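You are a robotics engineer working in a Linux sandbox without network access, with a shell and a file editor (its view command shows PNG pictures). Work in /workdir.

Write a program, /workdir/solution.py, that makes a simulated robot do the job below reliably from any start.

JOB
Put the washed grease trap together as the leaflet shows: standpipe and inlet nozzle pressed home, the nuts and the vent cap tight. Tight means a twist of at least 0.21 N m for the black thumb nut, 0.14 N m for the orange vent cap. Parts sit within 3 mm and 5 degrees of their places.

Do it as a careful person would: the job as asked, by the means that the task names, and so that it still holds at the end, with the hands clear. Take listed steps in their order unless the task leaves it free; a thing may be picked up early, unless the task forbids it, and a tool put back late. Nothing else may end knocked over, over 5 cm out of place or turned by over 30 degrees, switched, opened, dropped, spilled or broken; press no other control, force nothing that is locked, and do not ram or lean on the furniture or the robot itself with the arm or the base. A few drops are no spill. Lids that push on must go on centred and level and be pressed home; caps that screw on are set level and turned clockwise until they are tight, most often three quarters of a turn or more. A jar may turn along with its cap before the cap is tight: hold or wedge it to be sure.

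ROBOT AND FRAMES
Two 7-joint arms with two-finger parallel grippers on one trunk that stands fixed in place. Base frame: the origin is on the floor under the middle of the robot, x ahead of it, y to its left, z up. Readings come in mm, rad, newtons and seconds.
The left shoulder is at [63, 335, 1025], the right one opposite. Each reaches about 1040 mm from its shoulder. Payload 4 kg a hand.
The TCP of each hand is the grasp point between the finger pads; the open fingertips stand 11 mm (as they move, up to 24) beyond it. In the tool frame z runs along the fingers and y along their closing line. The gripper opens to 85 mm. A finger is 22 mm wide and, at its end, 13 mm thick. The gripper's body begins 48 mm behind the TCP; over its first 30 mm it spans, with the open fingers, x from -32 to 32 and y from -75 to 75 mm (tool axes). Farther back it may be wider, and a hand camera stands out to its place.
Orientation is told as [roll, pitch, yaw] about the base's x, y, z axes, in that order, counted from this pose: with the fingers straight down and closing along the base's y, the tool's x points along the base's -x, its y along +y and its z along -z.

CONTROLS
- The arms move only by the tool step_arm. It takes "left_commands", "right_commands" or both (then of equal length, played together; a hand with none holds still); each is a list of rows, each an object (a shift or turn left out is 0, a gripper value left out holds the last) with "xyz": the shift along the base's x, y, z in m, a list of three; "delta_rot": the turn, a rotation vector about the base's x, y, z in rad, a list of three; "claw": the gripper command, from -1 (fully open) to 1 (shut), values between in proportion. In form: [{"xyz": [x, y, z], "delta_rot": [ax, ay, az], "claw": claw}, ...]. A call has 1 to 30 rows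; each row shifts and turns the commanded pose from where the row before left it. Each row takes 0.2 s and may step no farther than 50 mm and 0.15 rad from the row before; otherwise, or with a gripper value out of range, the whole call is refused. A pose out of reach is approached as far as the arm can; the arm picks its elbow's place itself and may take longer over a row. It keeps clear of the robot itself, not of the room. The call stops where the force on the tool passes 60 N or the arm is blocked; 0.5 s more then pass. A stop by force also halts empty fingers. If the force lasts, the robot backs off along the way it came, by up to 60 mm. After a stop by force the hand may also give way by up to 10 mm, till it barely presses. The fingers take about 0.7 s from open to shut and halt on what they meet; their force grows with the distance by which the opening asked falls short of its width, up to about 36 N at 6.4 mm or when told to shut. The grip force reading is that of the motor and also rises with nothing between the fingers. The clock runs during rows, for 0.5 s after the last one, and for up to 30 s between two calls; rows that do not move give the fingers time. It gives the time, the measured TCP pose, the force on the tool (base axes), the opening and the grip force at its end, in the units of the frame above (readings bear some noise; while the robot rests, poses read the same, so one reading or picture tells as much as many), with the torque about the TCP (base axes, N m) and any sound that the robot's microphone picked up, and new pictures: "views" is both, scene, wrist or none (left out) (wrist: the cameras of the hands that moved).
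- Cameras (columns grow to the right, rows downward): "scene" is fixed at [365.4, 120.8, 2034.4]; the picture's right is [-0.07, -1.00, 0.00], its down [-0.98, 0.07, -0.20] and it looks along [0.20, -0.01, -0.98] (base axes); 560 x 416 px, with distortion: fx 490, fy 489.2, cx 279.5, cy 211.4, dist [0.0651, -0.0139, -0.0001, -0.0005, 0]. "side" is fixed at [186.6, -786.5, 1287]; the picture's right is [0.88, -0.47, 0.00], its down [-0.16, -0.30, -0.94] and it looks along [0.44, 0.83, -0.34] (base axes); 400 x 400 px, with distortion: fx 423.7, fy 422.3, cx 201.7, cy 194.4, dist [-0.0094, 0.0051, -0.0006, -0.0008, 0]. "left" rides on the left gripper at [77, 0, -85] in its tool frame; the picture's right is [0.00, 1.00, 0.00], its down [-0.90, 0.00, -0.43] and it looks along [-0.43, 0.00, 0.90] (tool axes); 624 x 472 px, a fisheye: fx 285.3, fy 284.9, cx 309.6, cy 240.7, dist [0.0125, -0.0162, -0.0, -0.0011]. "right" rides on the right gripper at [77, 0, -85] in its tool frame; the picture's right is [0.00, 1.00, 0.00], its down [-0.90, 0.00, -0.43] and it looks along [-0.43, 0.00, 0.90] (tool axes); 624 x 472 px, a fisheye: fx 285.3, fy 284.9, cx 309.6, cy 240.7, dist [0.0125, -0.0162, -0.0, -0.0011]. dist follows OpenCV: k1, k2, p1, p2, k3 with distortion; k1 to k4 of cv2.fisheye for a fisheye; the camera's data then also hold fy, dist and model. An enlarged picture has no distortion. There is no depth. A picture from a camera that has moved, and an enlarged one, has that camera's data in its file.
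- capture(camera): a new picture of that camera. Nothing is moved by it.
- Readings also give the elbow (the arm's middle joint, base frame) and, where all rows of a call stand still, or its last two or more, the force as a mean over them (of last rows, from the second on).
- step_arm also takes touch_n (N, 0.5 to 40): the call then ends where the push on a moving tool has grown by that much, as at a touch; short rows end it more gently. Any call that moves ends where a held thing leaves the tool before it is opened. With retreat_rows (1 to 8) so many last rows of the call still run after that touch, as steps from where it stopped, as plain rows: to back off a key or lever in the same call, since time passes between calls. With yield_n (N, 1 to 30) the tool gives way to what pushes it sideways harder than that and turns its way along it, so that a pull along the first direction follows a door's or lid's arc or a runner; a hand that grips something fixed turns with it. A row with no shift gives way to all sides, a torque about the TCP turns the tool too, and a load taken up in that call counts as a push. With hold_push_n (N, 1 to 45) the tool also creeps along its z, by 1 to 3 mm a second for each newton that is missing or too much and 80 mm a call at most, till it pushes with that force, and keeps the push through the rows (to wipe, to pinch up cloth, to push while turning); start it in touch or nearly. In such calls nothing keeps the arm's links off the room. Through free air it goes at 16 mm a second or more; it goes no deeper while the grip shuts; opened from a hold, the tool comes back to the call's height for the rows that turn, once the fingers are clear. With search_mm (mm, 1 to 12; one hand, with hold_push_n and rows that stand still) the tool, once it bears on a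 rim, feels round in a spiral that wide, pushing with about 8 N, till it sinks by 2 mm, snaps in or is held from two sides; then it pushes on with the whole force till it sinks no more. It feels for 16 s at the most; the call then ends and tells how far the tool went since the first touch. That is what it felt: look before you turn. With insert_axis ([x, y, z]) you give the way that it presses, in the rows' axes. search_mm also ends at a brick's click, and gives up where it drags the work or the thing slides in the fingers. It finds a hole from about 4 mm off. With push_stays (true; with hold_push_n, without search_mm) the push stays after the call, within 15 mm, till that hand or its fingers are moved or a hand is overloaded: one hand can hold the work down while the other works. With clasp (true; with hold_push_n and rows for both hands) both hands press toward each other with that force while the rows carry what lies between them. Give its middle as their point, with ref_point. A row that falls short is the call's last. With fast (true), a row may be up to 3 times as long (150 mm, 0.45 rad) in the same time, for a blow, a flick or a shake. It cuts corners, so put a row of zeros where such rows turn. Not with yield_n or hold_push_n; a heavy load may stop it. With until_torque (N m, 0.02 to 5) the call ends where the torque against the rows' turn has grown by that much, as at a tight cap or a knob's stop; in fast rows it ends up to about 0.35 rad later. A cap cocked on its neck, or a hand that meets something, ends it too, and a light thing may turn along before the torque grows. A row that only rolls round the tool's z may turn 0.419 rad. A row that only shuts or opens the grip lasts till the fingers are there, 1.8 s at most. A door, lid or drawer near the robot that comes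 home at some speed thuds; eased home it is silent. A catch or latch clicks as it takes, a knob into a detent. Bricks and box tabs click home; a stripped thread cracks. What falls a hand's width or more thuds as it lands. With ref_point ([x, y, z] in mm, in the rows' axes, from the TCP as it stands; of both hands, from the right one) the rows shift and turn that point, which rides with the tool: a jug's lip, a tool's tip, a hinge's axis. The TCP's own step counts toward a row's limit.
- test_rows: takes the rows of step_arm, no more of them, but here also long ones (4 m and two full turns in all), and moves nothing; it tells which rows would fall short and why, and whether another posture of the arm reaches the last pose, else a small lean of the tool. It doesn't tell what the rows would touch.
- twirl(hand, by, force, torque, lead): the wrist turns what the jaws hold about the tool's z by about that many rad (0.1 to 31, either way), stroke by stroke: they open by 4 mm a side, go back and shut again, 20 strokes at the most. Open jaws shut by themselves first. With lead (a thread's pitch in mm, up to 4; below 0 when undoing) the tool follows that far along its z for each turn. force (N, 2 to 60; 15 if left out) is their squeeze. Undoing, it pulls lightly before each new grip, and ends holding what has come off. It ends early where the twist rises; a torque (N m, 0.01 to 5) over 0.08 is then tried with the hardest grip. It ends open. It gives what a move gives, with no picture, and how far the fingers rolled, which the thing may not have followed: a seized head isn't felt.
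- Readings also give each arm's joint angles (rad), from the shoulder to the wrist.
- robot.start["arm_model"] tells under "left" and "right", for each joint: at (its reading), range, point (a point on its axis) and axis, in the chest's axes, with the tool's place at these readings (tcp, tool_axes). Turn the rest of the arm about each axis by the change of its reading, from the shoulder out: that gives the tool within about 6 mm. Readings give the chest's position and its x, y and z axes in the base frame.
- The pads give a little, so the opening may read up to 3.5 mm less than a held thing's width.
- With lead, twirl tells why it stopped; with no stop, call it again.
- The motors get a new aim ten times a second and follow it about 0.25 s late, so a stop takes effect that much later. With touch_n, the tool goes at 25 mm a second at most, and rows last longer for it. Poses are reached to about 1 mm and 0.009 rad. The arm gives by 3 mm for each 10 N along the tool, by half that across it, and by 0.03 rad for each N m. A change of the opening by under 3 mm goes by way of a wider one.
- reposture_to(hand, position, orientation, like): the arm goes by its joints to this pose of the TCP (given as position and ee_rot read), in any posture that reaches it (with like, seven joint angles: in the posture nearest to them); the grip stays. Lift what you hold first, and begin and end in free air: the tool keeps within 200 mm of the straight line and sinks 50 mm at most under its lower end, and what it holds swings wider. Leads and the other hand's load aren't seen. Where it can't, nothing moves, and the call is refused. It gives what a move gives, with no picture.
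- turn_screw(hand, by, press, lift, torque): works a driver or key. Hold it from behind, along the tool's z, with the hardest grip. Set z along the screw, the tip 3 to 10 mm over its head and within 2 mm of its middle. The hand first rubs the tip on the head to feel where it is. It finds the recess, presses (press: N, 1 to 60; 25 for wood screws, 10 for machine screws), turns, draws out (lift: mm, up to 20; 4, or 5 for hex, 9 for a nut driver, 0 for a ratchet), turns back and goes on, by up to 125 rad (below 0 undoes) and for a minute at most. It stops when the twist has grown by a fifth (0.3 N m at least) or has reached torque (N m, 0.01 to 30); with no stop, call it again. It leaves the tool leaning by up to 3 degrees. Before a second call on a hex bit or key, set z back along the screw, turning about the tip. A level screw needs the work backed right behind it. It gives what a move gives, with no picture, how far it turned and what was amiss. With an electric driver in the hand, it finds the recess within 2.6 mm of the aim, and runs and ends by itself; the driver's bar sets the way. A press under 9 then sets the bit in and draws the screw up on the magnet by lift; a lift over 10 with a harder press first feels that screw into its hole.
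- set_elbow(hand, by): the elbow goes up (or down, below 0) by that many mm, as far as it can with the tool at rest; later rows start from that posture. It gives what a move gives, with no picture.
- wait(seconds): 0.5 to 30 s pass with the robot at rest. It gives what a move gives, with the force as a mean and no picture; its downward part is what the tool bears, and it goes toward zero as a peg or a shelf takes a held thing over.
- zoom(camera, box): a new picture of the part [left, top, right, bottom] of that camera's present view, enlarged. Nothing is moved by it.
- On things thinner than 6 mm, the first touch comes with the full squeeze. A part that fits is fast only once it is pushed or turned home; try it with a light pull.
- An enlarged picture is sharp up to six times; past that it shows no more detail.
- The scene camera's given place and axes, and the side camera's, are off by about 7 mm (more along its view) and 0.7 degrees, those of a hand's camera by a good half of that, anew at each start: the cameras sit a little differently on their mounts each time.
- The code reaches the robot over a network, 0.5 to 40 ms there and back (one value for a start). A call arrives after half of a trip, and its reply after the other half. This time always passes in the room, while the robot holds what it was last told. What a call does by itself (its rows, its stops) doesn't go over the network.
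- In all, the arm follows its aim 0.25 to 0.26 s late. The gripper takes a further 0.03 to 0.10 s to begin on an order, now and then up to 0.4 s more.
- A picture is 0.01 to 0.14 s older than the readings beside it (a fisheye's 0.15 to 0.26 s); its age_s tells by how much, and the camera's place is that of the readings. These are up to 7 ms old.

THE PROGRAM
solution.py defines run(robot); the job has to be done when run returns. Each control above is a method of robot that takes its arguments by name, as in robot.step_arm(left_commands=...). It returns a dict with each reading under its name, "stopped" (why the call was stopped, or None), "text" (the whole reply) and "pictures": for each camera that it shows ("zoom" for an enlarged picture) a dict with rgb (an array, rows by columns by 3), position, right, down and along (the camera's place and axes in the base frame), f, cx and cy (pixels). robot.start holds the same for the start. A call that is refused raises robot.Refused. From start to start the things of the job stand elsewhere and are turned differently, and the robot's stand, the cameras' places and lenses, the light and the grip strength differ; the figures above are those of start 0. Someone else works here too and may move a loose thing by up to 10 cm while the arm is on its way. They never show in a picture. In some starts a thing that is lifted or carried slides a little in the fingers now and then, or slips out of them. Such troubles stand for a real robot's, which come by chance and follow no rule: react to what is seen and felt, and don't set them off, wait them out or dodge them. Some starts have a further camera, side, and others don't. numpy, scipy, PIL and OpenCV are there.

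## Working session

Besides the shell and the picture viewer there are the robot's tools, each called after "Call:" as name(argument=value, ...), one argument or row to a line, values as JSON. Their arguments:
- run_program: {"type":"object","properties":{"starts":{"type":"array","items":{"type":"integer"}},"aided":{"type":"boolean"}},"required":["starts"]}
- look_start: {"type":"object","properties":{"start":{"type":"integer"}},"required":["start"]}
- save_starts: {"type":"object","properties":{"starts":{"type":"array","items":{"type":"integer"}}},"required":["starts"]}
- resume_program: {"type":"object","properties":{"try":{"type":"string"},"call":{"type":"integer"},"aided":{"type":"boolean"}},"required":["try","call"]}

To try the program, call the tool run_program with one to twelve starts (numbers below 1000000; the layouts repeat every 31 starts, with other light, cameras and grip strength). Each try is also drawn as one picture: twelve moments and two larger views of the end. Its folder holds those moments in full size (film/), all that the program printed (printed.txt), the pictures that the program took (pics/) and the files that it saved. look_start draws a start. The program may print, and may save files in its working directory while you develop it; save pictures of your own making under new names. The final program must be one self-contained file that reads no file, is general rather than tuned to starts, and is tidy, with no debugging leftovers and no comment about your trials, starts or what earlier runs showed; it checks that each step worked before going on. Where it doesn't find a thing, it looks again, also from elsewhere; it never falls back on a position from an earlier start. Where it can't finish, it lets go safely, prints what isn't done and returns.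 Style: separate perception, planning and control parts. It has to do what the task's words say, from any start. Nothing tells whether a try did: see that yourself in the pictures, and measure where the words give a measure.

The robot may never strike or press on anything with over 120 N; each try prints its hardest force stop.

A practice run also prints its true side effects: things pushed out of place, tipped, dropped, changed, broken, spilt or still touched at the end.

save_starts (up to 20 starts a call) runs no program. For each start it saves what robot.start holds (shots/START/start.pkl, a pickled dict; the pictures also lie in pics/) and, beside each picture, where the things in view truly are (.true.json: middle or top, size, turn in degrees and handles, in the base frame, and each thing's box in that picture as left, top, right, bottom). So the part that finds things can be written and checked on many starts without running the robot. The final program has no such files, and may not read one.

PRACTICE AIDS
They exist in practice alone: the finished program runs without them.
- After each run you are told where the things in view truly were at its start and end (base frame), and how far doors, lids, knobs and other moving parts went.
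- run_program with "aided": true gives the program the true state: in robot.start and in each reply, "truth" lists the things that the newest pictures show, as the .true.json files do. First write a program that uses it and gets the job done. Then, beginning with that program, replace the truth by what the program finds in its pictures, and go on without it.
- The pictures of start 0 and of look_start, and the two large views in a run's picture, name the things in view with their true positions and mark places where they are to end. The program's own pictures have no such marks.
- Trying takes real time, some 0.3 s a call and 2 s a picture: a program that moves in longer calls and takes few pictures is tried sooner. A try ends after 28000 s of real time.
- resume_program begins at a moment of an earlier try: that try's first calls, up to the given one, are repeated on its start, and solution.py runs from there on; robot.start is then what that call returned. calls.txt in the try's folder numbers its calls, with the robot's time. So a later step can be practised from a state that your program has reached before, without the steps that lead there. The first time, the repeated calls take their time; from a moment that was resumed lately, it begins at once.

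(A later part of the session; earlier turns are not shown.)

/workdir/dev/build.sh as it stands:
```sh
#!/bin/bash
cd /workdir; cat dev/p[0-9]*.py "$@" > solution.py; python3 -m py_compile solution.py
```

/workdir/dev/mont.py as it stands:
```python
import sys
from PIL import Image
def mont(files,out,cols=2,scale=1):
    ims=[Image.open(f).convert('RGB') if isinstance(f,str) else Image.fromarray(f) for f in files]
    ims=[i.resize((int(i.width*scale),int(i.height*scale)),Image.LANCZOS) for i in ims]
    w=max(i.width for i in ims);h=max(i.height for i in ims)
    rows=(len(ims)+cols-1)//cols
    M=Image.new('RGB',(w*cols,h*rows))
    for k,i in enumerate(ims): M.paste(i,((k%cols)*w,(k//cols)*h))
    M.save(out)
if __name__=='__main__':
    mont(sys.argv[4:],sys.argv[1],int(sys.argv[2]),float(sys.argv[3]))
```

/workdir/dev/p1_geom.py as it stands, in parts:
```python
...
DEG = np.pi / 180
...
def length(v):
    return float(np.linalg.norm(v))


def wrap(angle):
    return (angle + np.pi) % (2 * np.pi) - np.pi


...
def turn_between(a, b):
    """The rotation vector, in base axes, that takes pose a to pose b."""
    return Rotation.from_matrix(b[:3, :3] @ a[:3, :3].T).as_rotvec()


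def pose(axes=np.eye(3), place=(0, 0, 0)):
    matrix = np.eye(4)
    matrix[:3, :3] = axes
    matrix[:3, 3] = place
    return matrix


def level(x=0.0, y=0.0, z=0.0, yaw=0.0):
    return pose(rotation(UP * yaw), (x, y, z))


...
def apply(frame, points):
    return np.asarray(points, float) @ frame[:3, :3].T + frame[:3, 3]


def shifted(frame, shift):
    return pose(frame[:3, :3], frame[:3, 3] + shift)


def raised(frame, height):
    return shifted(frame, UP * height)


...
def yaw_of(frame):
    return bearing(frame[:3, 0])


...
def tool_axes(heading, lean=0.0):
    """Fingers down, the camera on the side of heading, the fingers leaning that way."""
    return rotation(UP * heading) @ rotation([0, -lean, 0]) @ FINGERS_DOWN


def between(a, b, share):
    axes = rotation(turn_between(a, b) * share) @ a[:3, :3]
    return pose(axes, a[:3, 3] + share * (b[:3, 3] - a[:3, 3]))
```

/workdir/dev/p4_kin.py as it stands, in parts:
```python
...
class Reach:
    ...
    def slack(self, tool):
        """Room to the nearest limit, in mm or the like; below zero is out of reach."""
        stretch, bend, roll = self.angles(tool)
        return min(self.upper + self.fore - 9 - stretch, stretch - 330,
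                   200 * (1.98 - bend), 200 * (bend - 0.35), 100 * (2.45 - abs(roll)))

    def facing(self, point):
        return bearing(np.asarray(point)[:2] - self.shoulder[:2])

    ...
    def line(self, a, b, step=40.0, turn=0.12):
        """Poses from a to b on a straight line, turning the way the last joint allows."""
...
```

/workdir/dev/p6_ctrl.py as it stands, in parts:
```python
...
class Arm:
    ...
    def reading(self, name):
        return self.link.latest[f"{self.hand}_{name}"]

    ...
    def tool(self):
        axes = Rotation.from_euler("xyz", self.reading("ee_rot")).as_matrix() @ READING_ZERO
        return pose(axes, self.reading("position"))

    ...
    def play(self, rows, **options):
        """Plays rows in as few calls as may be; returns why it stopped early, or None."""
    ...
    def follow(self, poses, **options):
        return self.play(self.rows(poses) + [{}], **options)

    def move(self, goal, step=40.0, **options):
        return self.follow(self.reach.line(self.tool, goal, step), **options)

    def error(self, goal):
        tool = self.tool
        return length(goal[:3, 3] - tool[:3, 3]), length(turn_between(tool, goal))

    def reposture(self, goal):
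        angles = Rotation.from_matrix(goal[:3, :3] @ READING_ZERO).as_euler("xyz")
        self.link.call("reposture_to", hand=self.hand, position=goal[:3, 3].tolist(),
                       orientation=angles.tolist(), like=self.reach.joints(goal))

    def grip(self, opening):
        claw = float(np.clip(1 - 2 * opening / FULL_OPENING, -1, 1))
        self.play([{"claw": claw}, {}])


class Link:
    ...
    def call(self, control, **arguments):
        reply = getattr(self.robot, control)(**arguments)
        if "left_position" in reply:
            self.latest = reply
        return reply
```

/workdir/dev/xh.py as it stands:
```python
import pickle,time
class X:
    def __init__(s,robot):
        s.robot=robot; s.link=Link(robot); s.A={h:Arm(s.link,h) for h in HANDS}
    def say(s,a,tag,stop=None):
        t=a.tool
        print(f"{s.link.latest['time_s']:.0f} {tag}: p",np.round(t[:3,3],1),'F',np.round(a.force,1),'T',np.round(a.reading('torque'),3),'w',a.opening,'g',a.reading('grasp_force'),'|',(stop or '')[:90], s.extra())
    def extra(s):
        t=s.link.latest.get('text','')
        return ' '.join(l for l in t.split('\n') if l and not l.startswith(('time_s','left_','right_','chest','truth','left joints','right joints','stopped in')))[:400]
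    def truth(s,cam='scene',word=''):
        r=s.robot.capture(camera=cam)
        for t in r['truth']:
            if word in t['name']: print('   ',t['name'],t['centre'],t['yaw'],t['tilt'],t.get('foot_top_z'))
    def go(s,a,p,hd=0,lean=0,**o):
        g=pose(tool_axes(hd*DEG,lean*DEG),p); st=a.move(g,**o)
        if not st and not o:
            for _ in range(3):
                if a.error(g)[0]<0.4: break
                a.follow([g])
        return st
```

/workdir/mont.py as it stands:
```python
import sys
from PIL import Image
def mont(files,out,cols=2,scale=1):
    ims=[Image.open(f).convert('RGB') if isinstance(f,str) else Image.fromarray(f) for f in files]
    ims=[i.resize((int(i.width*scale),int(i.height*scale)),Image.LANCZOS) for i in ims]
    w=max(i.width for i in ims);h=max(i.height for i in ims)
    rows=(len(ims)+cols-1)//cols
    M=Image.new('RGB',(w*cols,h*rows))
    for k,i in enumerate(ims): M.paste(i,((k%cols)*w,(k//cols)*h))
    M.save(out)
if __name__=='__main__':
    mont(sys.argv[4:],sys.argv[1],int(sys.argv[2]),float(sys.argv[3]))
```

Call:
resume_program(
  try="013_start15",
  call=335,
  aided=true,
)

```text
start 15: the program ran to its end; ended at 783 s after 113 calls; force stops 0; side effects: none; picture: runs/014_start15/film.png
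truly, at the start (base frame, mm): steel grease trap tank middle [575.0, -30.0, 912.0], turned -90.0 degrees; green baffle middle [582.0, -243.0, 901.0], turned -90.0 degrees; yellow baffle middle [582.0, -333.0, 901.0], turned -90.0 degrees; green baffle middle [582.0, -288.0, 901.0], turned -90.0 degrees; red siphon bell middle [650.0, -454.0, 870.0], turned -95.0 degrees; steel strainer basket middle [732.0, -300.0, 875.0], turned 0.0 degrees; grey trap lid middle [710.0, 315.0, 859.0], turned -90.0 degrees; white standpipe middle [714.0, -418.0, 888.0], turned 160.0 degrees; black thumb nut middle [553.0, 227.0, 852.0], turned 86.0 degrees; black thumb nut middle [472.0, 355.0, 848.0], turned -142.0 degrees; black thumb nut middle [559.0, 334.0, 852.0], turned 49.0 degrees; black thumb nut middle [571.0, 411.0, 852.0], turned -71.0 degrees; blue inlet nozzle middle [480.0, -414.0, 867.0], turned 72.0 degrees; orange vent cap middle [496.0, 521.0, 849.0], turned 43.0 degrees; blue draining tray middle [652.0, 315.0, 846.0], turned -90.0 degrees; grey draining tray middle [642.0, -345.0, 857.0], turned -90.0 degrees
truly, at the end (base frame, mm): steel grease trap tank middle [577.0, -30.0, 912.0], turned -91.0 degrees; steel strainer basket middle [577.0, 55.0, 926.0], turned -91.0 degrees; grey trap lid middle [577.0, -28.0, 981.0], turned -91.0 degrees; black thumb nut middle [495.0, 77.0, 978.0], turned 30.0 degrees; black thumb nut middle [472.0, 355.0, 848.0], turned -142.0 degrees; black thumb nut middle [559.0, 334.0, 852.0], turned 49.0 degrees; black thumb nut middle [571.0, 411.0, 852.0], turned -71.0 degrees; blue inlet nozzle middle [480.0, -414.0, 867.0], turned 72.0 degrees; orange vent cap middle [517.0, -462.0, 859.0], turned 83.0 degrees; grey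 draining tray middle [642.0, -345.0, 857.0], turned -90.0 degrees; grease trap leaflet middle [883.0, -60.0, 973.0], turned -90.0 degrees
p: p [ 573.9 -106.8 1008.1] F [ 0.3  0.5 -0.4] T [-0.01  0.02 -0.02] w 0.1 g 19.6 |  
676 turn: p [ 574.4 -106.6 1008.1] F [-0.5  0.2  0.6] T [ 0.01 -0.01  0.  ] w 0.1 g 19.6 |  
    [577.0, -30.0, 912.0] -91.0 0 [840.0, 984.0]
684 regrip: p [ 573.7 -107.3 1008. ] F [1.1 0.7 0.9] T [-0.02  0.    0.01] w 0.0 g 19.3 |  
689 turn: p [ 574.7 -107.3 1007.9] F [0.4 0.3 3.2] T [-0.02 -0.04  0.02] w 0.0 g 19.8 |  
    [577.0, -30.0, 912.0] -91.0 0 [840.0, 984.0]
698 regrip: p [ 574.7 -106.4 1007.9] F [0.9 0.6 2.3] T [ 0.   -0.04 -0.01] w 0.0 g 19.7 |  
703 turn: p [ 574.7 -107.2 1007.8] F [0.8 0.7 3.1] T [ 0.   -0.06  0.  ] w 0.0 g 19.2 |  
    [577.0, -30.0, 912.0] -91.0 0 [840.0, 984.0]
712 regrip: p [ 575.2 -107.  1008.1] F [1.4 0.4 4.4] T [ 0.   -0.05  0.05] w 0.0 g 19.1 |  
716 turn: p [ 574.4 -107.2 1007.7] F [2.2 2.5 3.1] T [-0.01 -0.07  0.05] w 0.0 g 19.8 |  
    [577.0, -30.0, 912.0] -91.0 0 [840.0, 984.0]
726 regrip: p [ 573.  -106.5 1007.8] F [-0.6  0.1  3.2] T [ 0.    0.02 -0.02] w 0.0 g 19.0 |  
730 regrip: p [ 572.8 -105.6 1007.8] F [-0.5 -0.3  0.9] T [ 0.    0.   -0.02] w 0.0 g 19.5 |  
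736 tq 0.1 by -43.1: p [ 572.9 -105.7 1007.8] F [-0.9 -1.   0.1] T [ 0.03 -0.03  0.  ] w 0.0 g 19.9 |  
    [577.0, -30.0, 912.0] -91.0 0 [840.0, 984.0]
739 regrip: p [ 573.2 -105.3 1007.8] F [ 0.3 -0.5  0.9] T [ 0.01 -0.01  0.03] w 0.0 g 19.4 |  
745 tq 0.1 by -43.0: p [ 572.6 -105.5 1007.9] F [-0.6 -0.3 -0.1] T [ 0.   -0.01 -0.01] w 0.0 g 19.4 |  
    [577.0, -30.0, 912.0] -91.0 0 [840.0, 984.0]
749 regrip: p [ 572.2 -106.2 1008. ] F [ 1.3 -0.8  0.1] T [ 0.   -0.01  0.  ] w 0.0 g 19.1 |  
754 tq 0.15 by -43.2: p [ 572.2 -105.7 1008. ] F [ 0.4 -0.3  0.4] T [0.01 0.01 0.03] w 0.0 g 19.6 |  
    [577.0, -30.0, 912.0] -91.0 0 [840.0, 984.0]
758 regrip: p [ 572.9 -105.2 1008. ] F [ 0.3 -0.5  0.8] T [-0.02 -0.01 -0.01] w 0.2 g 19.4 |  
763 tq 0.2 by -43.1: p [ 572.8 -105.8 1007.8] F [ 0.  -0.2  1.7] T [ 0.03 -0.02  0.03] w 0.2 g 19.1 |  
    [577.0, -30.0, 912.0] -91.0 0 [840.0, 984.0]
767 regrip: p [ 572.9 -105.8 1007.8] F [ 0.4 -0.2 -0.3] T [-0.03  0.   -0.02] w 0.0 g 19.5 |  
773 tq 0.25 by -42.9: p [ 572.4 -105.2 1008. ] F [ 0.2 -0.4  0.4] T [-0.01  0.    0.02] w 0.0 g 19.6 |  
    [577.0, -30.0, 912.0] -91.0 0 [840.0, 984.0]
776 regrip: p [ 571.6 -105.6 1008.1] F [0.8 0.1 0.9] T [-0.02 -0.02  0.02] w 0.0 g 20.0 |  
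782 tq 0.3 by -43.2: p [ 571.8 -105.8 1008.1] F [-0.1 -0.9 -0.1] T [-0.03  0.02 -0.02] w 0.0 g 19.4 |  
    [577.0, -30.0, 912.0] -91.0 0 [840.0, 984.0]
```

```bash
cd /workdir; head -22 runs/014_start15/printed.txt | cut -c1-220; sed -n 335,362p runs/014_start15/calls.txt | tr '\n' ';'; f=$(ls runs/014_start15/pics/*zoom*.png | tail -1); l=$(ls runs/014_start15/pics/*left.png | tail -18 | head -3); python3 mont.py v/a.png 4 0.7 $f $l
```

```text
586 down: p [495.6 520.9 866.9] F [-0.5 -0.2  0.2] T [-0.01 -0.02 -0.01] w 48.2 g 0.0 |  
587 grip: p [495.7 520.9 867. ] F [ 0.5 -1.3 -0.1] T [ 0.   -0.04  0.02] w 29.6 g 23.9 |  
604 over: p [ 569.5  -86.7 1049.6] F [ 0.9 -0.4  0.3] T [-0.01  0.02  0.  ] w 29.6 g 23.4 |  left hand out of reach, approached as far as the arm can: row 1 (row 1: joint 4, 6 at its end (1 is at the shoulder); short by 
    [577.0, -30.0, 912.0] -91.0 0 [840.0, 984.0]    [570.0, -87.0, 1032.0] -14.0 1 [1022.0, 1042.0]
606 in: p [ 573.7 -107.9 1011. ] F [ 0.  -0.9  1.2] T [ 0.02 -0.02  0.  ] w 29.6 g 23.9 | stopped in row 2 (left hand): the force on the tool changed by as much as was asked; the c 
    [577.0, -30.0, 912.0] -91.0 0 [840.0, 984.0]    [574.0, -109.0, 993.0] -16.0 0 [984.0, 1003.0]
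608 push: p [ 574.1 -107.3 1011.1] F [ 0.2 -1.3  2.8] T [-0.07  0.    0.  ] w 29.6 g 23.7 |  
    [577.0, -30.0, 912.0] -91.0 0 [840.0, 984.0]    [574.0, -108.0, 993.0] -16.0 0 [984.0, 1003.0]
611 turn: p [ 574.2 -106.7 1010.9] F [0.5 0.2 4.1] T [-0.08 -0.1   0.04] w 29.6 g 23.9 |  
    [577.0, -30.0, 912.0] -91.0 0 [840.0, 984.0]    [574.0, -107.0, 993.0] -130.0 0 [984.0, 1003.0]
616 regrip: p [ 574.1 -104.9 1014.3] F [0.5 2.4 5.7] T [0.12 0.03 0.  ] w 23.9 g 23.5 |  
617 turn: p [ 574.8 -103.6 1014.6] F [1.3 4.7 5.4] T [ 0.12 -0.07  0.03] w 23.5 g 24.3 |  left hand out of reach, approached as far as the arm can: row 2 (row 2: joint 4, 7 at its end (1 is at the shoulder); short by 1.0
    [577.0, -30.0, 912.0] -91.0 0 [840.0, 984.0]    [577.0, -100.0, 987.0] 174.0 57 [964.0, 1010.0]
629 regrip: p [ 572.7 -106.8 1010.2] F [ 0.3  0.  -0.3] T [ 0.02 -0.05  0.05] w 0.0 g 18.9 |  heard: thud
630 turn: p [ 572.7 -106.8 1010.2] F [ 0.7 -0.4  0.3] T [-0.02 -0.01  0.01] w 0.0 g 18.9 |  left hand out of reach, approached as far as the arm can: row 1 (row 1: joint 4 at its end (1 is at the shoulder); short by 3.0 
    [577.0, -30.0, 912.0] -91.0 0 [840.0, 984.0]
640 regrip: p [ 574.8 -106.3 1008.6] F [ 0.3 -0.4  0.4] T [ 0.   -0.02  0.01] w 0.1 g 19.6 |  
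648 turn: p [ 574.6 -106.6 1008.5] F [0.4 0.5 1.2] T [-0.02  0.03 -0.02] w 0.1 g 19.5 |  
    [577.0, -30.0, 912.0] -91.0 0 [840.0, 984.0]
657 regrip: p [ 573.4 -106.1 1008.6] F [-0.7  0.5 -0.6] T [-0.01  0.    0.  ] w 0.0 g 19.5 |  
662 turn: p [ 573.9 -106.1 1008.7] F [ 0.3 -0.3 -0.1] T [-0.02  0.01 -0.02] w 0.0 g 19.4 |  
    [577.0, -30.0, 912.0] -91.0 0 [840.0, 984.0]
335 568.8 s capture;336 570.7 s step_arm;337 571.6 s step_arm;338 574.9 s step_arm;339 575.8 s step_arm;340 576.7 s step_arm;341 577.6 s step_arm;342 578.5 s step_arm;343 580.0 s step_arm;344 580.9 s step_arm;345 581.8 s step_arm;346 582.8 s step_arm;347 585.6 s step_arm;348 586.9 s step_arm;349 589.4 s step_arm;350 595.0 s step_arm;351 595.7 s step_arm;352 596.4 s step_arm;353 597.1 s step_arm;354 601.5 s step_arm;355 602.2 s step_arm;356 602.9 s step_arm;357 603.6 s step_arm;358 603.6 s capture;359 603.7 s zoom;360 606.4 s step_arm;361 606.4 s capture;362 607.7 s step_arm;
```

View /workdir/v/a.png

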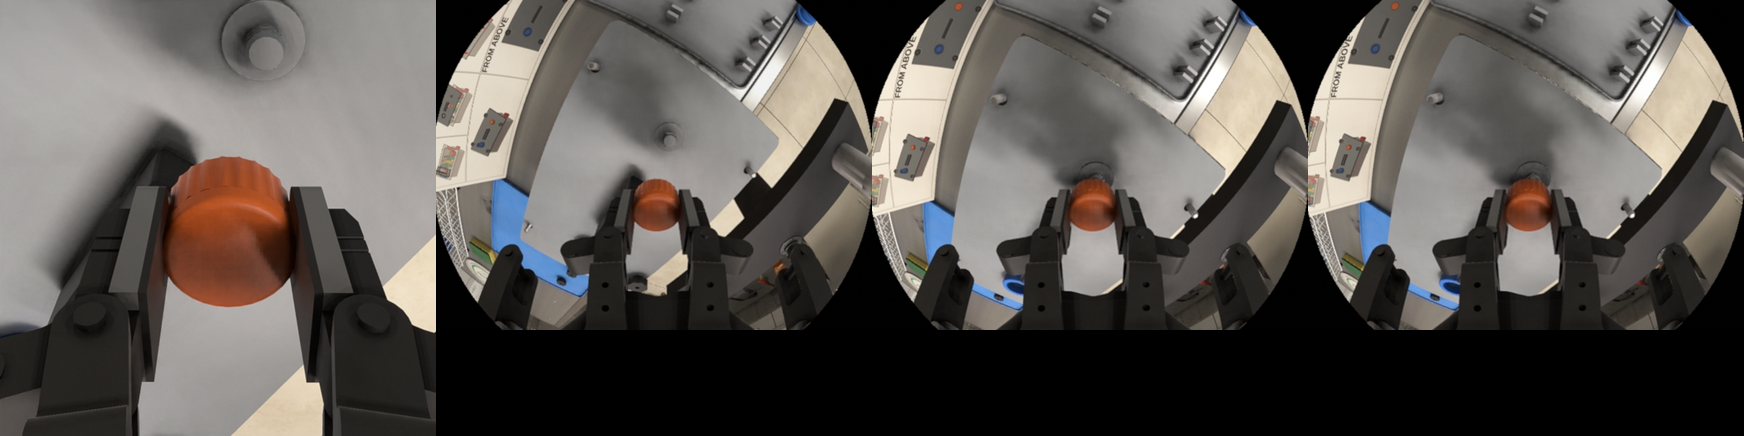

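```bash
cd /workdir; cat > dev/x3.py <<'E'
def run(robot):
    x=X(robot); R=x.A['right']; L=x.A['left']
    def see(w):
        r=robot.capture(camera='left')
        for t in r['truth']:
            if (w in t['name'] and t['centre'][2]>950 and length(np.array(t['centre'])-L.tool[:3,3])<60) or 'tank' in t['name']: print('   ',t['centre'],t['yaw'],t['tilt'],t['foot_top_z'],end='')
        print()
    T=level(577,-30,840,-91*DEG)
    def G(p,hd,lean=22):
        ax=tool_axes(hd*DEG,lean*DEG); return pose(ax,np.array(p)-ax[:,2]*17)
    def settle(g):
        L.move(g)
        for _ in range(3):
            if L.error(g)[0]<0.4: break
            L.follow([g])
    x.go(L,(495,76,1070),-60,0); x.go(L,(496,521,1070),0,0); L.grip(48); 
    settle(G((496,521,900),0)); st=L.move(G((496,521,852),0),touch_n=8); x.say(L,'down',st)
    L.grip(0); x.say(L,'grip')
    L.move(G((496,521,1040),0),step=25)
    p=apply(T,[87,0,0]); h0=L.reach.facing(p)/DEG
    for d in(45,0,-45): print(L.reach.slack(G((p[0],p[1],990),h0+d)))
    L.move(G((p[0],p[1],1030),h0)); settle(G((p[0],p[1],1003),h0+30)); x.say(L,'over'); see('cap')
    robot.zoom(camera='left',box=[210,180,410,380])
    st=L.move(G((p[0],p[1],975),h0+30),touch_n=3); x.say(L,'in',st); see('cap')
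    c=L.tool[:3,3]+17*L.tool[:3,2]; print(c)
    for k in range(12):
        a=h0+(30 if k==0 else 42)
        st=L.follow([G(c,h) for h in np.linspace(a,h0-42,11)[1:]],until_torque=0.12); x.say(L,'turn',st); see('cap')
        if st: break
        c[2]-=0.25
        L.grip(40); L.follow([G(c,h) for h in np.linspace(h0-42,h0+42,11)[1:]]); 
        L.grip(0); x.say(L,'regrip')
E
dev/build.sh dev/xh.py dev/x3.py
```

```text
(no output)
```

Call:
resume_program(
  try="013_start15",
  call=335,
  aided=true,
)

```text
start 15: the program ran to its end; ended at 698 s after 83 calls; force stops 0; side effects: trap vent is still touched; picture: runs/015_start15/film.png
truly, at the start (base frame, mm): steel grease trap tank middle [575.0, -30.0, 912.0], turned -90.0 degrees; green baffle middle [582.0, -243.0, 901.0], turned -90.0 degrees; yellow baffle middle [582.0, -333.0, 901.0], turned -90.0 degrees; green baffle middle [582.0, -288.0, 901.0], turned -90.0 degrees; red siphon bell middle [650.0, -454.0, 870.0], turned -95.0 degrees; steel strainer basket middle [732.0, -300.0, 875.0], turned 0.0 degrees; grey trap lid middle [710.0, 315.0, 859.0], turned -90.0 degrees; white standpipe middle [714.0, -418.0, 888.0], turned 160.0 degrees; black thumb nut middle [553.0, 227.0, 852.0], turned 86.0 degrees; black thumb nut middle [472.0, 355.0, 848.0], turned -142.0 degrees; black thumb nut middle [559.0, 334.0, 852.0], turned 49.0 degrees; black thumb nut middle [571.0, 411.0, 852.0], turned -71.0 degrees; blue inlet nozzle middle [480.0, -414.0, 867.0], turned 72.0 degrees; orange vent cap middle [496.0, 521.0, 849.0], turned 43.0 degrees; blue draining tray middle [652.0, 315.0, 846.0], turned -90.0 degrees; grey draining tray middle [642.0, -345.0, 857.0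], turned -90.0 degrees
truly, at the end (base frame, mm): steel grease trap tank middle [577.0, -30.0, 912.0], turned -91.0 degrees; steel strainer basket middle [577.0, 55.0, 926.0], turned -91.0 degrees; grey trap lid middle [577.0, -28.0, 980.0], turned -91.0 degrees; black thumb nut middle [495.0, 76.0, 978.0], turned 30.0 degrees; black thumb nut middle [472.0, 355.0, 848.0], turned -142.0 degrees; black thumb nut middle [559.0, 334.0, 852.0], turned 49.0 degrees; black thumb nut middle [571.0, 411.0, 852.0], turned -71.0 degrees; blue inlet nozzle middle [480.0, -414.0, 867.0], turned 72.0 degrees; orange vent cap middle [576.0, -116.0, 983.0], turned -158.0 degrees; grey draining tray middle [642.0, -345.0, 857.0], turned -90.0 degrees; grease trap leaflet middle [883.0, -60.0, 973.0], turned -90.0 degrees
3.5] T [ 0.16  0.07 -0.01] w 29.7 g 23.5 |  
    [577.0, -30.0, 912.0] -91.0 0 [840.0, 984.0]    [576.0, -116.0, 986.0] 69.0 0 [976.0, 995.0]
631 regrip: p [ 571.2 -116.7 1008.3] F [-2.2  5.6  1.8] T [0.07 0.03 0.04] w 29.4 g 24.5 |  
634 turn: p [ 575.2 -111.8 1007.9] F [ 0.   3.5 -1.8] T [ 0.15 -0.06  0.  ] w 29.4 g 23.9 |  
    [577.0, -30.0, 912.0] -91.0 0 [840.0, 984.0]    [576.0, -116.0, 985.0] -17.0 0 [976.0, 995.0]
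639 regrip: p [ 568.  -116.5 1009.6] F [-0.5  2.8  1.8] T [0.04 0.   0.  ] w 30.0 g 23.5 |  
642 turn: p [ 574.9 -108.9 1009. ] F [-2.4  4.7  1.2] T [0.09 0.04 0.03] w 30.0 g 23.6 |  
    [577.0, -30.0, 912.0] -91.0 0 [840.0, 984.0]    [576.0, -116.0, 985.0] -99.0 0 [975.0, 994.0]
648 regrip: p [ 570.2 -116.8 1010. ] F [-1.6  4.7  0.8] T [ 0.09 -0.01  0.08] w 29.4 g 24.1 |  
650 turn: p [ 575.2 -110.8 1009.6] F [0.5 4.1 1.3] T [ 0.13 -0.1   0.04] w 29.4 g 23.7 |  
    [577.0, -30.0, 912.0] -91.0 0 [840.0, 984.0]    [576.0, -116.0, 984.0] 176.0 0 [975.0, 994.0]
656 regrip: p [ 568.9 -116.4 1008.6] F [-1.7  5.8  1.6] T [0.08 0.07 0.03] w 29.8 g 23.3 |  
659 turn: p [ 574.9 -110.  1008.3] F [-2.   7.2  2.2] T [0.1  0.04 0.02] w 29.8 g 24.4 |  
    [577.0, -30.0, 912.0] -91.0 0 [840.0, 984.0]    [576.0, -116.0, 984.0] 88.0 0 [974.0, 993.0]
664 regrip: p [ 568.6 -116.6 1009.7] F [-2.9  7.5  3. ] T [0.11 0.03 0.04] w 29.7 g 23.7 |  
667 turn: p [ 575.1 -109.8 1009.3] F [-4.5 11.3  5.1] T [0.22 0.12 0.01] w 29.7 g 23.3 |  
    [577.0, -30.0, 912.0] -91.0 0 [840.0, 984.0]    [576.0, -116.0, 984.0] 1.0 0 [974.0, 993.0]
673 regrip: p [ 569.1 -116.5 1007. ] F [-2.6 10.6  2.2] T [0.17 0.05 0.01] w 29.4 g 23.7 |  
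676 turn: p [ 575.3 -111.2 1007. ] F [-1.4  9.1  0.8] T [ 0.18  0.02 -0.02] w 29.4 g 23.6 |  
    [577.0, -30.0, 912.0] -91.0 0 [840.0, 984.0]    [576.0, -116.0, 983.0] -71.0 0 [974.0, 993.0]
681 regrip: p [ 567.8 -116.9 1010.6] F [-3.9 10.7  4. ] T [ 0.16 -0.02  0.11] w 29.5 g 23.4 |  
684 turn: p [ 575.4 -110.  1009.8] F [-4.9 14.9  5.9] T [0.28 0.09 0.  ] w 29.5 g 24.1 |  
    [577.0, -30.0, 912.0] -91.0 0 [840.0, 984.0]    [576.0, -116.0, 983.0] -131.0 0 [973.0, 992.0]
690 regrip: p [ 569.  -116.8 1004.6] F [-2.  10.3  2.7] T [0.18 0.02 0.06] w 29.9 g 24.2 |  
692 turn: p [ 575.4 -110.7 1004.8] F [-1.9  8.6 -1.3] T [0.22 0.   0.01] w 29.9 g 23.6 |  
    [577.0, -30.0, 912.0] -91.0 0 [840.0, 984.0]    [576.0, -116.0, 983.0] 158.0 0 [973.0, 992.0]
698 regrip: p [ 566.7 -123.  1018.5] F [-3.7  3.5  9.6] T [0.16 0.09 0.06] w 0.0 g 14.4 |
```

```bash
cd /workdir; head -24 runs/015_start15/printed.txt | cut -c1-220;  f=$(ls runs/015_start15/pics/*zoom*.png | tail -1); l=$(ls runs/015_start15/pics/*left.png | tail -12 | sed -n '1p;6p;12p'); python3 mont.py v/a.png 4 0.7 $f $l
```

```text
586 down: p [489.2 521.8 868.2] F [-0.3 -0.5 -0.3] T [-0.01 -0.02  0.  ] w 48.2 g 0.0 |  
587 grip: p [489.3 521.8 868.3] F [ 0.1  0.2 -0.5] T [ 0.    0.01 -0.01] w 29.6 g 24.0 |  
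63.35847475332366
101.56011196974293
63.358474753323776
598 over: p [ 569.7 -115.8 1019. ] F [ 0.5 -0.1  0. ] T [0.01 0.   0.02] w 29.6 g 23.8 |  
    [577.0, -30.0, 912.0] -91.0 0 [840.0, 984.0]    [577.0, -117.0, 1000.0] 32.0 0 [990.0, 1010.0]
599 in: p [ 569.3 -115.7 1010.6] F [-1.7 -0.4  0.7] T [ 0.02  0.05 -0.02] w 29.6 g 24.1 | stopped in row 1 (left hand): the force on the tool changed by as much as was asked; the c 
    [577.0, -30.0, 912.0] -91.0 0 [840.0, 984.0]    [576.0, -117.0, 992.0] 32.0 0 [982.0, 1002.0]
[ 575.53348028 -117.00648087  994.83812095]
602 turn: p [ 574.2 -110.6 1011.5] F [0.2 0.4 0.8] T [-0.01  0.01 -0.03] w 29.6 g 24.0 |  
    [577.0, -30.0, 912.0] -91.0 0 [840.0, 984.0]    [575.0, -118.0, 993.0] -40.0 1 [983.0, 1002.0]
607 regrip: p [ 569.4 -116.4 1010.5] F [-0.1  2.   0.4] T [0.06 0.02 0.01] w 30.0 g 23.9 |  
610 turn: p [ 575.3 -109.9 1010.5] F [-1.3  3.8  0. ] T [ 0.12 -0.01 -0.02] w 30.0 g 24.1 |  
    [577.0, -30.0, 912.0] -91.0 0 [840.0, 984.0]    [576.0, -116.0, 986.0] -123.0 0 [977.0, 996.0]
614 regrip: p [ 568.2 -116.5 1009.9] F [-0.5  1.3 -0.3] T [0.03 0.   0.  ] w 29.8 g 24.1 |  
617 turn: p [ 575.  -109.1 1009.4] F [-2.8  5.2 -0.6] T [0.09 0.12 0.03] w 29.8 g 23.9 |  
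    [577.0, -30.0, 912.0] -91.0 0 [840.0, 984.0]    [576.0, -116.0, 986.0] 153.0 0 [977.0, 996.0]
623 regrip: p [ 568.3 -116.7 1011.4] F [-3.4  3.9  3.2] T [0.   0.01 0.04] w 29.7 g 23.8 |  
626 turn: p [ 574.9 -109.3 1011. ] F [-3.5  6.9  3.5] T [ 0.16  0.07 -0.01] w 29.7 g 23.5 |  
    [577.0, -30.0, 912.0] -91.0 0 [840.0, 984.0]    [576.0, -116.0, 986.0] 69.0 0 [976.0, 995.0]
631 regrip: p [ 571.2 -116.7 1008.3] F [-2.2  5.6  1.8] T [0.07 0.03 0.04] w 29.4 g 24.5 |  
634 turn: p [ 575.2 -111.8 1007.9] F [ 0.   3.5 -1.8] T [ 0.15 -0.06  0.  ] w 29.4 g 23.9 |  
    [577.0, -30.0, 912.0] -91.0 0 [840.0, 984.0]    [576.0, -116.0, 985.0] -17.0 0 [976.0, 995.0]
```

View /workdir/v/a.png

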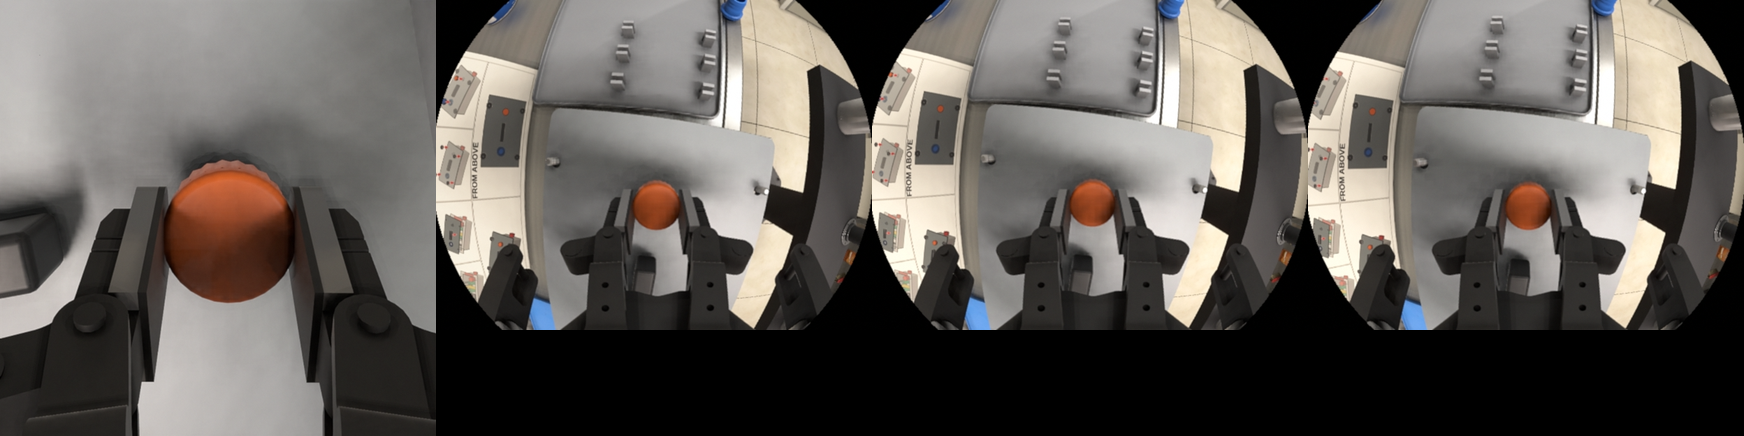

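```bash
cd /workdir; cat > dev/x3.py <<'E'
def run(robot):
    x=X(robot); R=x.A['right']; L=x.A['left']
    def G(p,hd,lean=22):
        ax=tool_axes(hd*DEG,lean*DEG); return pose(ax,np.array(p)-ax[:,2]*17)
    for h,y in(('left',500),('right',-500)):
        x.A[h].reposture(pose(tool_axes(0,10*DEG),(400,y,1150)))
    c=np.array([576,-117,1030.]); h0=L.reach.facing(c)/DEG
    aim=[L.tool]
    def dead(poses,zeros=1,**o):
        rows=[];last=aim[0]
        for g in poses:
            rows.append({'xyz':((g[:3,3]-last[:3,3])/1000).tolist(),'delta_rot':turn_between(last,g).tolist()}); last=g
        aim[0]=last; t0=x.link.latest['time_s']
        st=L.play(rows+[{}]*zeros,**o); rep(f'{len(rows)} rows {x.link.latest["time_s"]-t0:.1f}s')
    def rep(tag):
        print(tag,np.round(L.tool[:3,3]-aim[0][:3,3],1),np.round(turn_between(aim[0],L.tool)/DEG,1),np.round(L.reading('joint angles'),2),x.extra()[:80])
    dead(L.reach.line(L.tool,G(c,h0+42)))
    for k in range(4):
        dead([G(c,h) for h in np.linspace(h0+42,h0-42,11)[1:]])
        if k==0:
            for _ in range(2): L.play([{}]); rep(' still')
        dead([G(c,h) for h in np.linspace(h0-42,h0+42,11)[1:]])
        if k==0:
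            for _ in range(2): L.play([{}]); rep(' still')
    print('partial')
    for n in (2,4,6,8):
        dead([G(c,h) for h in np.linspace(h0+42,h0-42,11)[1:n+1]])
        dead([G(c,h) for h in np.linspace(h0+42,h0-42,11)[:n][::-1]])
    print('small')
    for d in ([.3,0,0],[.3,0,0],[.3,0,0],[-.3,0,0],[-.3,0,0],[-.3,0,0],[0,.5,0],[0,.5,0],[0,-.5,0],[0,-.5,0],[0,0,-.5],[0,0,-.5],[0,0,.5],[0,0,.5]):
        dead([shifted(aim[0],d)],0)
E
dev/build.sh dev/xh.py dev/x3.py
```

```text
(no output)
```

Call:
run_program(
  starts=[15],
  aided=true,
)

```text
start 15: the program ran to its end; ended at 66 s after 37 calls; force stops 0; side effects: none; picture: runs/016_start15/film.png
truly, at the start (base frame, mm): steel grease trap tank middle [575.0, -30.0, 912.0], turned -90.0 degrees; green baffle middle [582.0, -243.0, 901.0], turned -90.0 degrees; yellow baffle middle [582.0, -333.0, 901.0], turned -90.0 degrees; green baffle middle [582.0, -288.0, 901.0], turned -90.0 degrees; red siphon bell middle [650.0, -454.0, 870.0], turned -95.0 degrees; steel strainer basket middle [732.0, -300.0, 875.0], turned 0.0 degrees; grey trap lid middle [710.0, 315.0, 859.0], turned -90.0 degrees; white standpipe middle [714.0, -418.0, 888.0], turned 160.0 degrees; black thumb nut middle [553.0, 227.0, 852.0], turned 86.0 degrees; black thumb nut middle [472.0, 355.0, 848.0], turned -142.0 degrees; black thumb nut middle [559.0, 334.0, 852.0], turned 49.0 degrees; black thumb nut middle [571.0, 411.0, 852.0], turned -71.0 degrees; blue inlet nozzle middle [480.0, -414.0, 867.0], turned 72.0 degrees; orange vent cap middle [496.0, 521.0, 849.0], turned 43.0 degrees; blue draining tray middle [652.0, 315.0, 846.0], turned -90.0 degrees; grey draining tray middle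 [642.0, -345.0, 857.0], turned -90.0 degrees
truly, at the end (base frame, mm): steel grease trap tank middle [575.0, -30.0, 912.0], turned -90.0 degrees; green baffle middle [582.0, -243.0, 901.0], turned -90.0 degrees; yellow baffle middle [582.0, -333.0, 901.0], turned -90.0 degrees; green baffle middle [582.0, -288.0, 901.0], turned -90.0 degrees; red siphon bell middle [650.0, -454.0, 870.0], turned -95.0 degrees; steel strainer basket middle [732.0, -300.0, 875.0], turned 0.0 degrees; grey trap lid middle [710.0, 315.0, 859.0], turned -90.0 degrees; white standpipe middle [714.0, -418.0, 888.0], turned 160.0 degrees; black thumb nut middle [553.0, 227.0, 852.0], turned 86.0 degrees; black thumb nut middle [472.0, 355.0, 848.0], turned -142.0 degrees; black thumb nut middle [559.0, 334.0, 852.0], turned 49.0 degrees; black thumb nut middle [571.0, 411.0, 852.0], turned -71.0 degrees; blue inlet nozzle middle [480.0, -414.0, 867.0], turned 72.0 degrees; orange vent cap middle [496.0, 521.0, 849.0], turned 43.0 degrees; grey draining tray middle [642.0, -345.0, 857.0], turned -90.0 degrees; grease trap leaflet middle [883.0, -60.0, 973.0], turned -90.0 degrees
 ] [ 0.27  0.87 -0.91  0.82  0.44  1.33  0.58] 
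10 rows 2.7s [-0.4 -0.5  0.8] [ 0.  -0.3 -0. ] [ 0.72  0.76 -0.35  0.84  0.57  1.36 -1.02] 
10 rows 2.8s [ 0.7 -0.   0. ] [-0.1 -0.2 -0. ] [ 0.27  0.87 -0.9   0.82  0.44  1.33  0.58] 
10 rows 2.7s [ 0.3 -0.2  0.8] [ 0.  -0.5  0.2] [ 0.72  0.76 -0.34  0.84  0.56  1.36 -1.03] 
10 rows 2.7s [0.5 0.5 1.2] [-0.3 -0.1  0.2] [ 0.26  0.87 -0.93  0.83  0.46  1.33  0.56] 
10 rows 2.7s [ 0.1 -0.3  0.5] [-0.2 -0.3 -0.1] [ 0.72  0.76 -0.34  0.84  0.56  1.35 -1.02] 
partial
2 rows 1.1s [-0.1 -0.6  1. ] [-0.1 -0.1 -0. ] [ 0.6   0.71 -0.47  0.96  0.56  1.24 -0.75] 
2 rows 1.1s [-0.3 -0.5  0.3] [-0.3 -0.2 -0. ] [ 0.71  0.76 -0.36  0.84  0.57  1.36 -1.03] 
4 rows 1.6s [0.3 0.3 0.7] [-0.2 -0.1 -0.2] [ 0.48  0.7  -0.57  1.03  0.51  1.15 -0.43] 
4 rows 1.5s [ 0.2 -0.8  0.1] [-0.1 -0.3 -0.1] [ 0.72  0.76 -0.33  0.84  0.55  1.35 -1.02] 
6 rows 1.9s [0.7 0.6 0.6] [-0.3 -0.1 -0.1] [ 0.37  0.72 -0.7   1.02  0.47  1.14 -0.09] 
6 rows 1.9s [ 0.2 -0.1  0.4] [ 0.2 -0.2  0.3] [ 0.72  0.76 -0.34  0.83  0.56  1.37 -1.02] 
8 rows 2.3s [0.2 0.8 0.8] [-0.5 -0.1 -0.1] [ 0.29  0.78 -0.81  0.96  0.44  1.2   0.25] 
8 rows 2.3s [-0.3 -0.6  0.8] [ 0.  -0.2  0.2] [ 0.72  0.76 -0.34  0.84  0.56  1.36 -1.02] 
small
1 rows 0.7s [0.2 0.5 0.6] [ 0.  -0.2  0.1] [ 0.72  0.76 -0.35  0.84  0.56  1.36 -1.02] 
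1 rows 0.7s [-0.2  0.4  0.8] [ 0.  -0.2  0.1] [ 0.72  0.76 -0.35  0.84  0.56  1.36 -1.02] 
1 rows 0.8s [ 0.3 -0.4 -0.5] [ 0.  -0.2  0.1] [ 0.72  0.76 -0.34  0.84  0.56  1.36 -1.02] 
1 rows 0.7s [ 0.5 -0.4 -0.4] [ 0.  -0.2  0.1] [ 0.72  0.76 -0.34  0.84  0.56  1.36 -1.02] 
1 rows 0.7s [ 0.1  0.6 -0.1] [ 0.  -0.2  0.1] [ 0.72  0.76 -0.34  0.84  0.56  1.36 -1.02] 
1 rows 0.7s [0.3 0.5 0.1] [ 0.  -0.2  0.1] [ 0.72  0.76 -0.34  0.84  0.56  1.36 -1.02] 
1 rows 0.7s [ 0.3 -0.   0. ] [ 0.  -0.2  0.1] [ 0.72  0.76 -0.34  0.84  0.56  1.36 -1.02] 
1 rows 0.7s [-0.3  0.2 -0.2] [ 0.  -0.2  0.1] [ 0.72  0.76 -0.35  0.85  0.56  1.36 -1.02] 
1 rows 0.7s [ 0.1 -0.  -0.1] [ 0.  -0.2  0.1] [ 0.72  0.76 -0.34  0.84  0.56  1.36 -1.02] 
1 rows 0.7s [-0.4 -0.4  0.9] [ 0.  -0.2  0.1] [ 0.72  0.76 -0.34  0.84  0.56  1.36 -1.02] 
1 rows 0.7s [0.5 0.6 0.3] [ 0.  -0.2  0.1] [ 0.72  0.76 -0.34  0.84  0.56  1.36 -1.02] 
1 rows 0.8s [-0.5 -0.4  0.8] [ 0.  -0.2  0.1] [ 0.72  0.76 -0.34  0.84  0.56  1.36 -1.02] 
1 rows 0.7s [-0.4 -0.3  0.1] [ 0.  -0.2  0.1] [ 0.72  0.76 -0.34  0.84  0.56  1.36 -1.02] 
1 rows 0.7s [0.6 0.9 0.4] [ 0.  -0.2  0.1] [ 0.72  0.76 -0.34  0.84  0.56  1.36 -1.02]
```

```bash
cd /workdir; head -14 runs/016_start15/printed.txt | cut -c1-200
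```

```text
17 rows 4.2s [-0.6  0.3 -1.5] [-0.2 -0.2  0. ] [ 0.71  0.76 -0.35  0.85  0.57  1.35 -1.03] 
10 rows 2.7s [0.3 0.7 0.4] [-0.1 -0.1 -0. ] [ 0.27  0.87 -0.9   0.83  0.44  1.34  0.58] 
 still [0.3 0.7 0.2] [ 0.  -0.1  0.1] [ 0.27  0.87 -0.9   0.83  0.44  1.34  0.57] 
 still [0.3 0.7 0.3] [-0.1 -0.1  0.1] [ 0.27  0.87 -0.9   0.83  0.44  1.34  0.57] 
10 rows 2.7s [ 0.5 -0.   0.2] [ 0.  -0.4  0.2] [ 0.72  0.76 -0.35  0.84  0.57  1.36 -1.03] 
 still [ 0.4 -0.   0.4] [ 0.  -0.4  0.2] [ 0.72  0.76 -0.35  0.84  0.57  1.36 -1.03] 
 still [ 0.4 -0.   0.5] [ 0.  -0.4  0.2] [ 0.72  0.76 -0.35  0.84  0.57  1.36 -1.03] 
10 rows 2.7s [0.8 1.  0.9] [-0.5  0.  -0. ] [ 0.27  0.87 -0.91  0.82  0.44  1.33  0.58] 
10 rows 2.7s [-0.4 -0.5  0.8] [ 0.  -0.3 -0. ] [ 0.72  0.76 -0.35  0.84  0.57  1.36 -1.02] 
10 rows 2.8s [ 0.7 -0.   0. ] [-0.1 -0.2 -0. ] [ 0.27  0.87 -0.9   0.82  0.44  1.33  0.58] 
10 rows 2.7s [ 0.3 -0.2  0.8] [ 0.  -0.5  0.2] [ 0.72  0.76 -0.34  0.84  0.56  1.36 -1.03] 
10 rows 2.7s [0.5 0.5 1.2] [-0.3 -0.1  0.2] [ 0.26  0.87 -0.93  0.83  0.46  1.33  0.56] 
10 rows 2.7s [ 0.1 -0.3  0.5] [-0.2 -0.3 -0.1] [ 0.72  0.76 -0.34  0.84  0.56  1.35 -1.02] 
partial
```

```bash
cd /workdir; cat >> dev/xh.py <<'E'
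class D:
    def __init__(s,a): s.a=a; s.aim=a.tool
    def dead(s,poses,zeros=0,**o):
        rows=[];last=s.aim
        for g in poses:
            rows.append({'xyz':((g[:3,3]-last[:3,3])/1000).tolist(),'delta_rot':turn_between(last,g).tolist()}); last=g
        st=s.a.play(rows+[{}]*zeros,**o); s.aim=s.a.tool if st else last
        return st
    def move(s,g,step=40,**o): return s.dead(s.a.reach.line(s.aim,g,step),**o)
    def settle(s,g):
        s.move(g,zeros=1)
        for _ in range(6):
            if s.a.error(g)[0]<0.5: break
            s.aim=between(g,s.a.tool,0.7); s.dead([g])
def G(p,hd,lean=22):
    ax=tool_axes(hd*DEG,lean*DEG); return pose(ax,np.array(p)-ax[:,2]*17)
E
cat > dev/x3.py <<'E'
def run(robot):
    x=X(robot); R=x.A['right']; L=x.A['left']; d=D(L)
    def see(w):
        r=robot.capture(camera='left')
        for t in r['truth']:
            if (w in t['name'] and t['centre'][2]>950 and length(np.array(t['centre'])-L.tool[:3,3])<60) or 'tank' in t['name']: print('   ',t['centre'],t['yaw'],t['tilt'],t['foot_top_z'],end='')
        print()
    def tq(c): 
        return round(L.reading('torque')[2]+np.cross((L.tool[:3,3]-c)/1000,L.force)[2],3)
    T=level(577,-30,840,-91*DEG)
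    d.move(raised(L.tool,80))
    for w,src,p,zg in (('cap',(496,521,852),apply(T,[87,0,0]),12),('nut',(559,334,856),apply(T,[-105,84,0]),12)):
        d.move(G((*src[:2],1040),0)); L.grip(48)
        d.settle(G((*src[:2],900),0)); st=d.move(G(src,0),touch_n=8)
        L.grip(0); x.say(L,'grip')
        d.move(G((*src[:2],1040),0),step=25)
        h0=L.reach.facing(p)/DEG
        d.move(G((p[0],p[1],1030),h0)); d.settle(G((p[0],p[1],1003),h0+30)); x.say(L,'over'); see(w)
        st=d.move(G((p[0],p[1],975),h0+30),touch_n=3); x.say(L,'in',st); see(w)
        st=L.play([{}]*5,hold_push_n=6,search_mm=4,insert_axis=[0,0,-1]); d.aim=L.tool; x.say(L,'search',st); see(w)
        c=L.tool[:3,3]+17*L.tool[:3,2]; print(c); c[2]+=1
        for k in range(40):
            a=h0+(30 if k==0 else 42)
            st=d.dead([G(c,h) for h in np.linspace(a,h0-42,11)[1:]],until_torque=0.12)
            if st or k%4==0: x.say(L,f'turn {k} {tq(c)}',st); see(w)
            if st: break
            c[2]-=0.25
            L.grip(40); d.dead([G(c,h) for h in np.linspace(h0-42,h0+42,11)[1:]]); 
            L.grip(0)
        for t in (0.12,0.18,0.24,0.3,0.36,0.45):
            L.grip(40); d.move(G(c,h0+20)); L.grip(0); y0=yaw_of(L.tool); t0=tq(c)
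            st=d.dead([G(c,h) for h in np.linspace(h0+20,h0-30,26)[1:]],until_torque=t); x.say(L,f'tq {t} {t0} {tq(c)} by {wrap(yaw_of(L.tool)-y0)/DEG:.1f}',st and 'STOP')
            x.link.call('wait',seconds=1); print('  mean',tq(c),end=''); see(w)
        L.grip(44); d.move(raised(d.aim,60))
E
dev/build.sh dev/xh.py dev/x3.py
```

```text
(no output)
```

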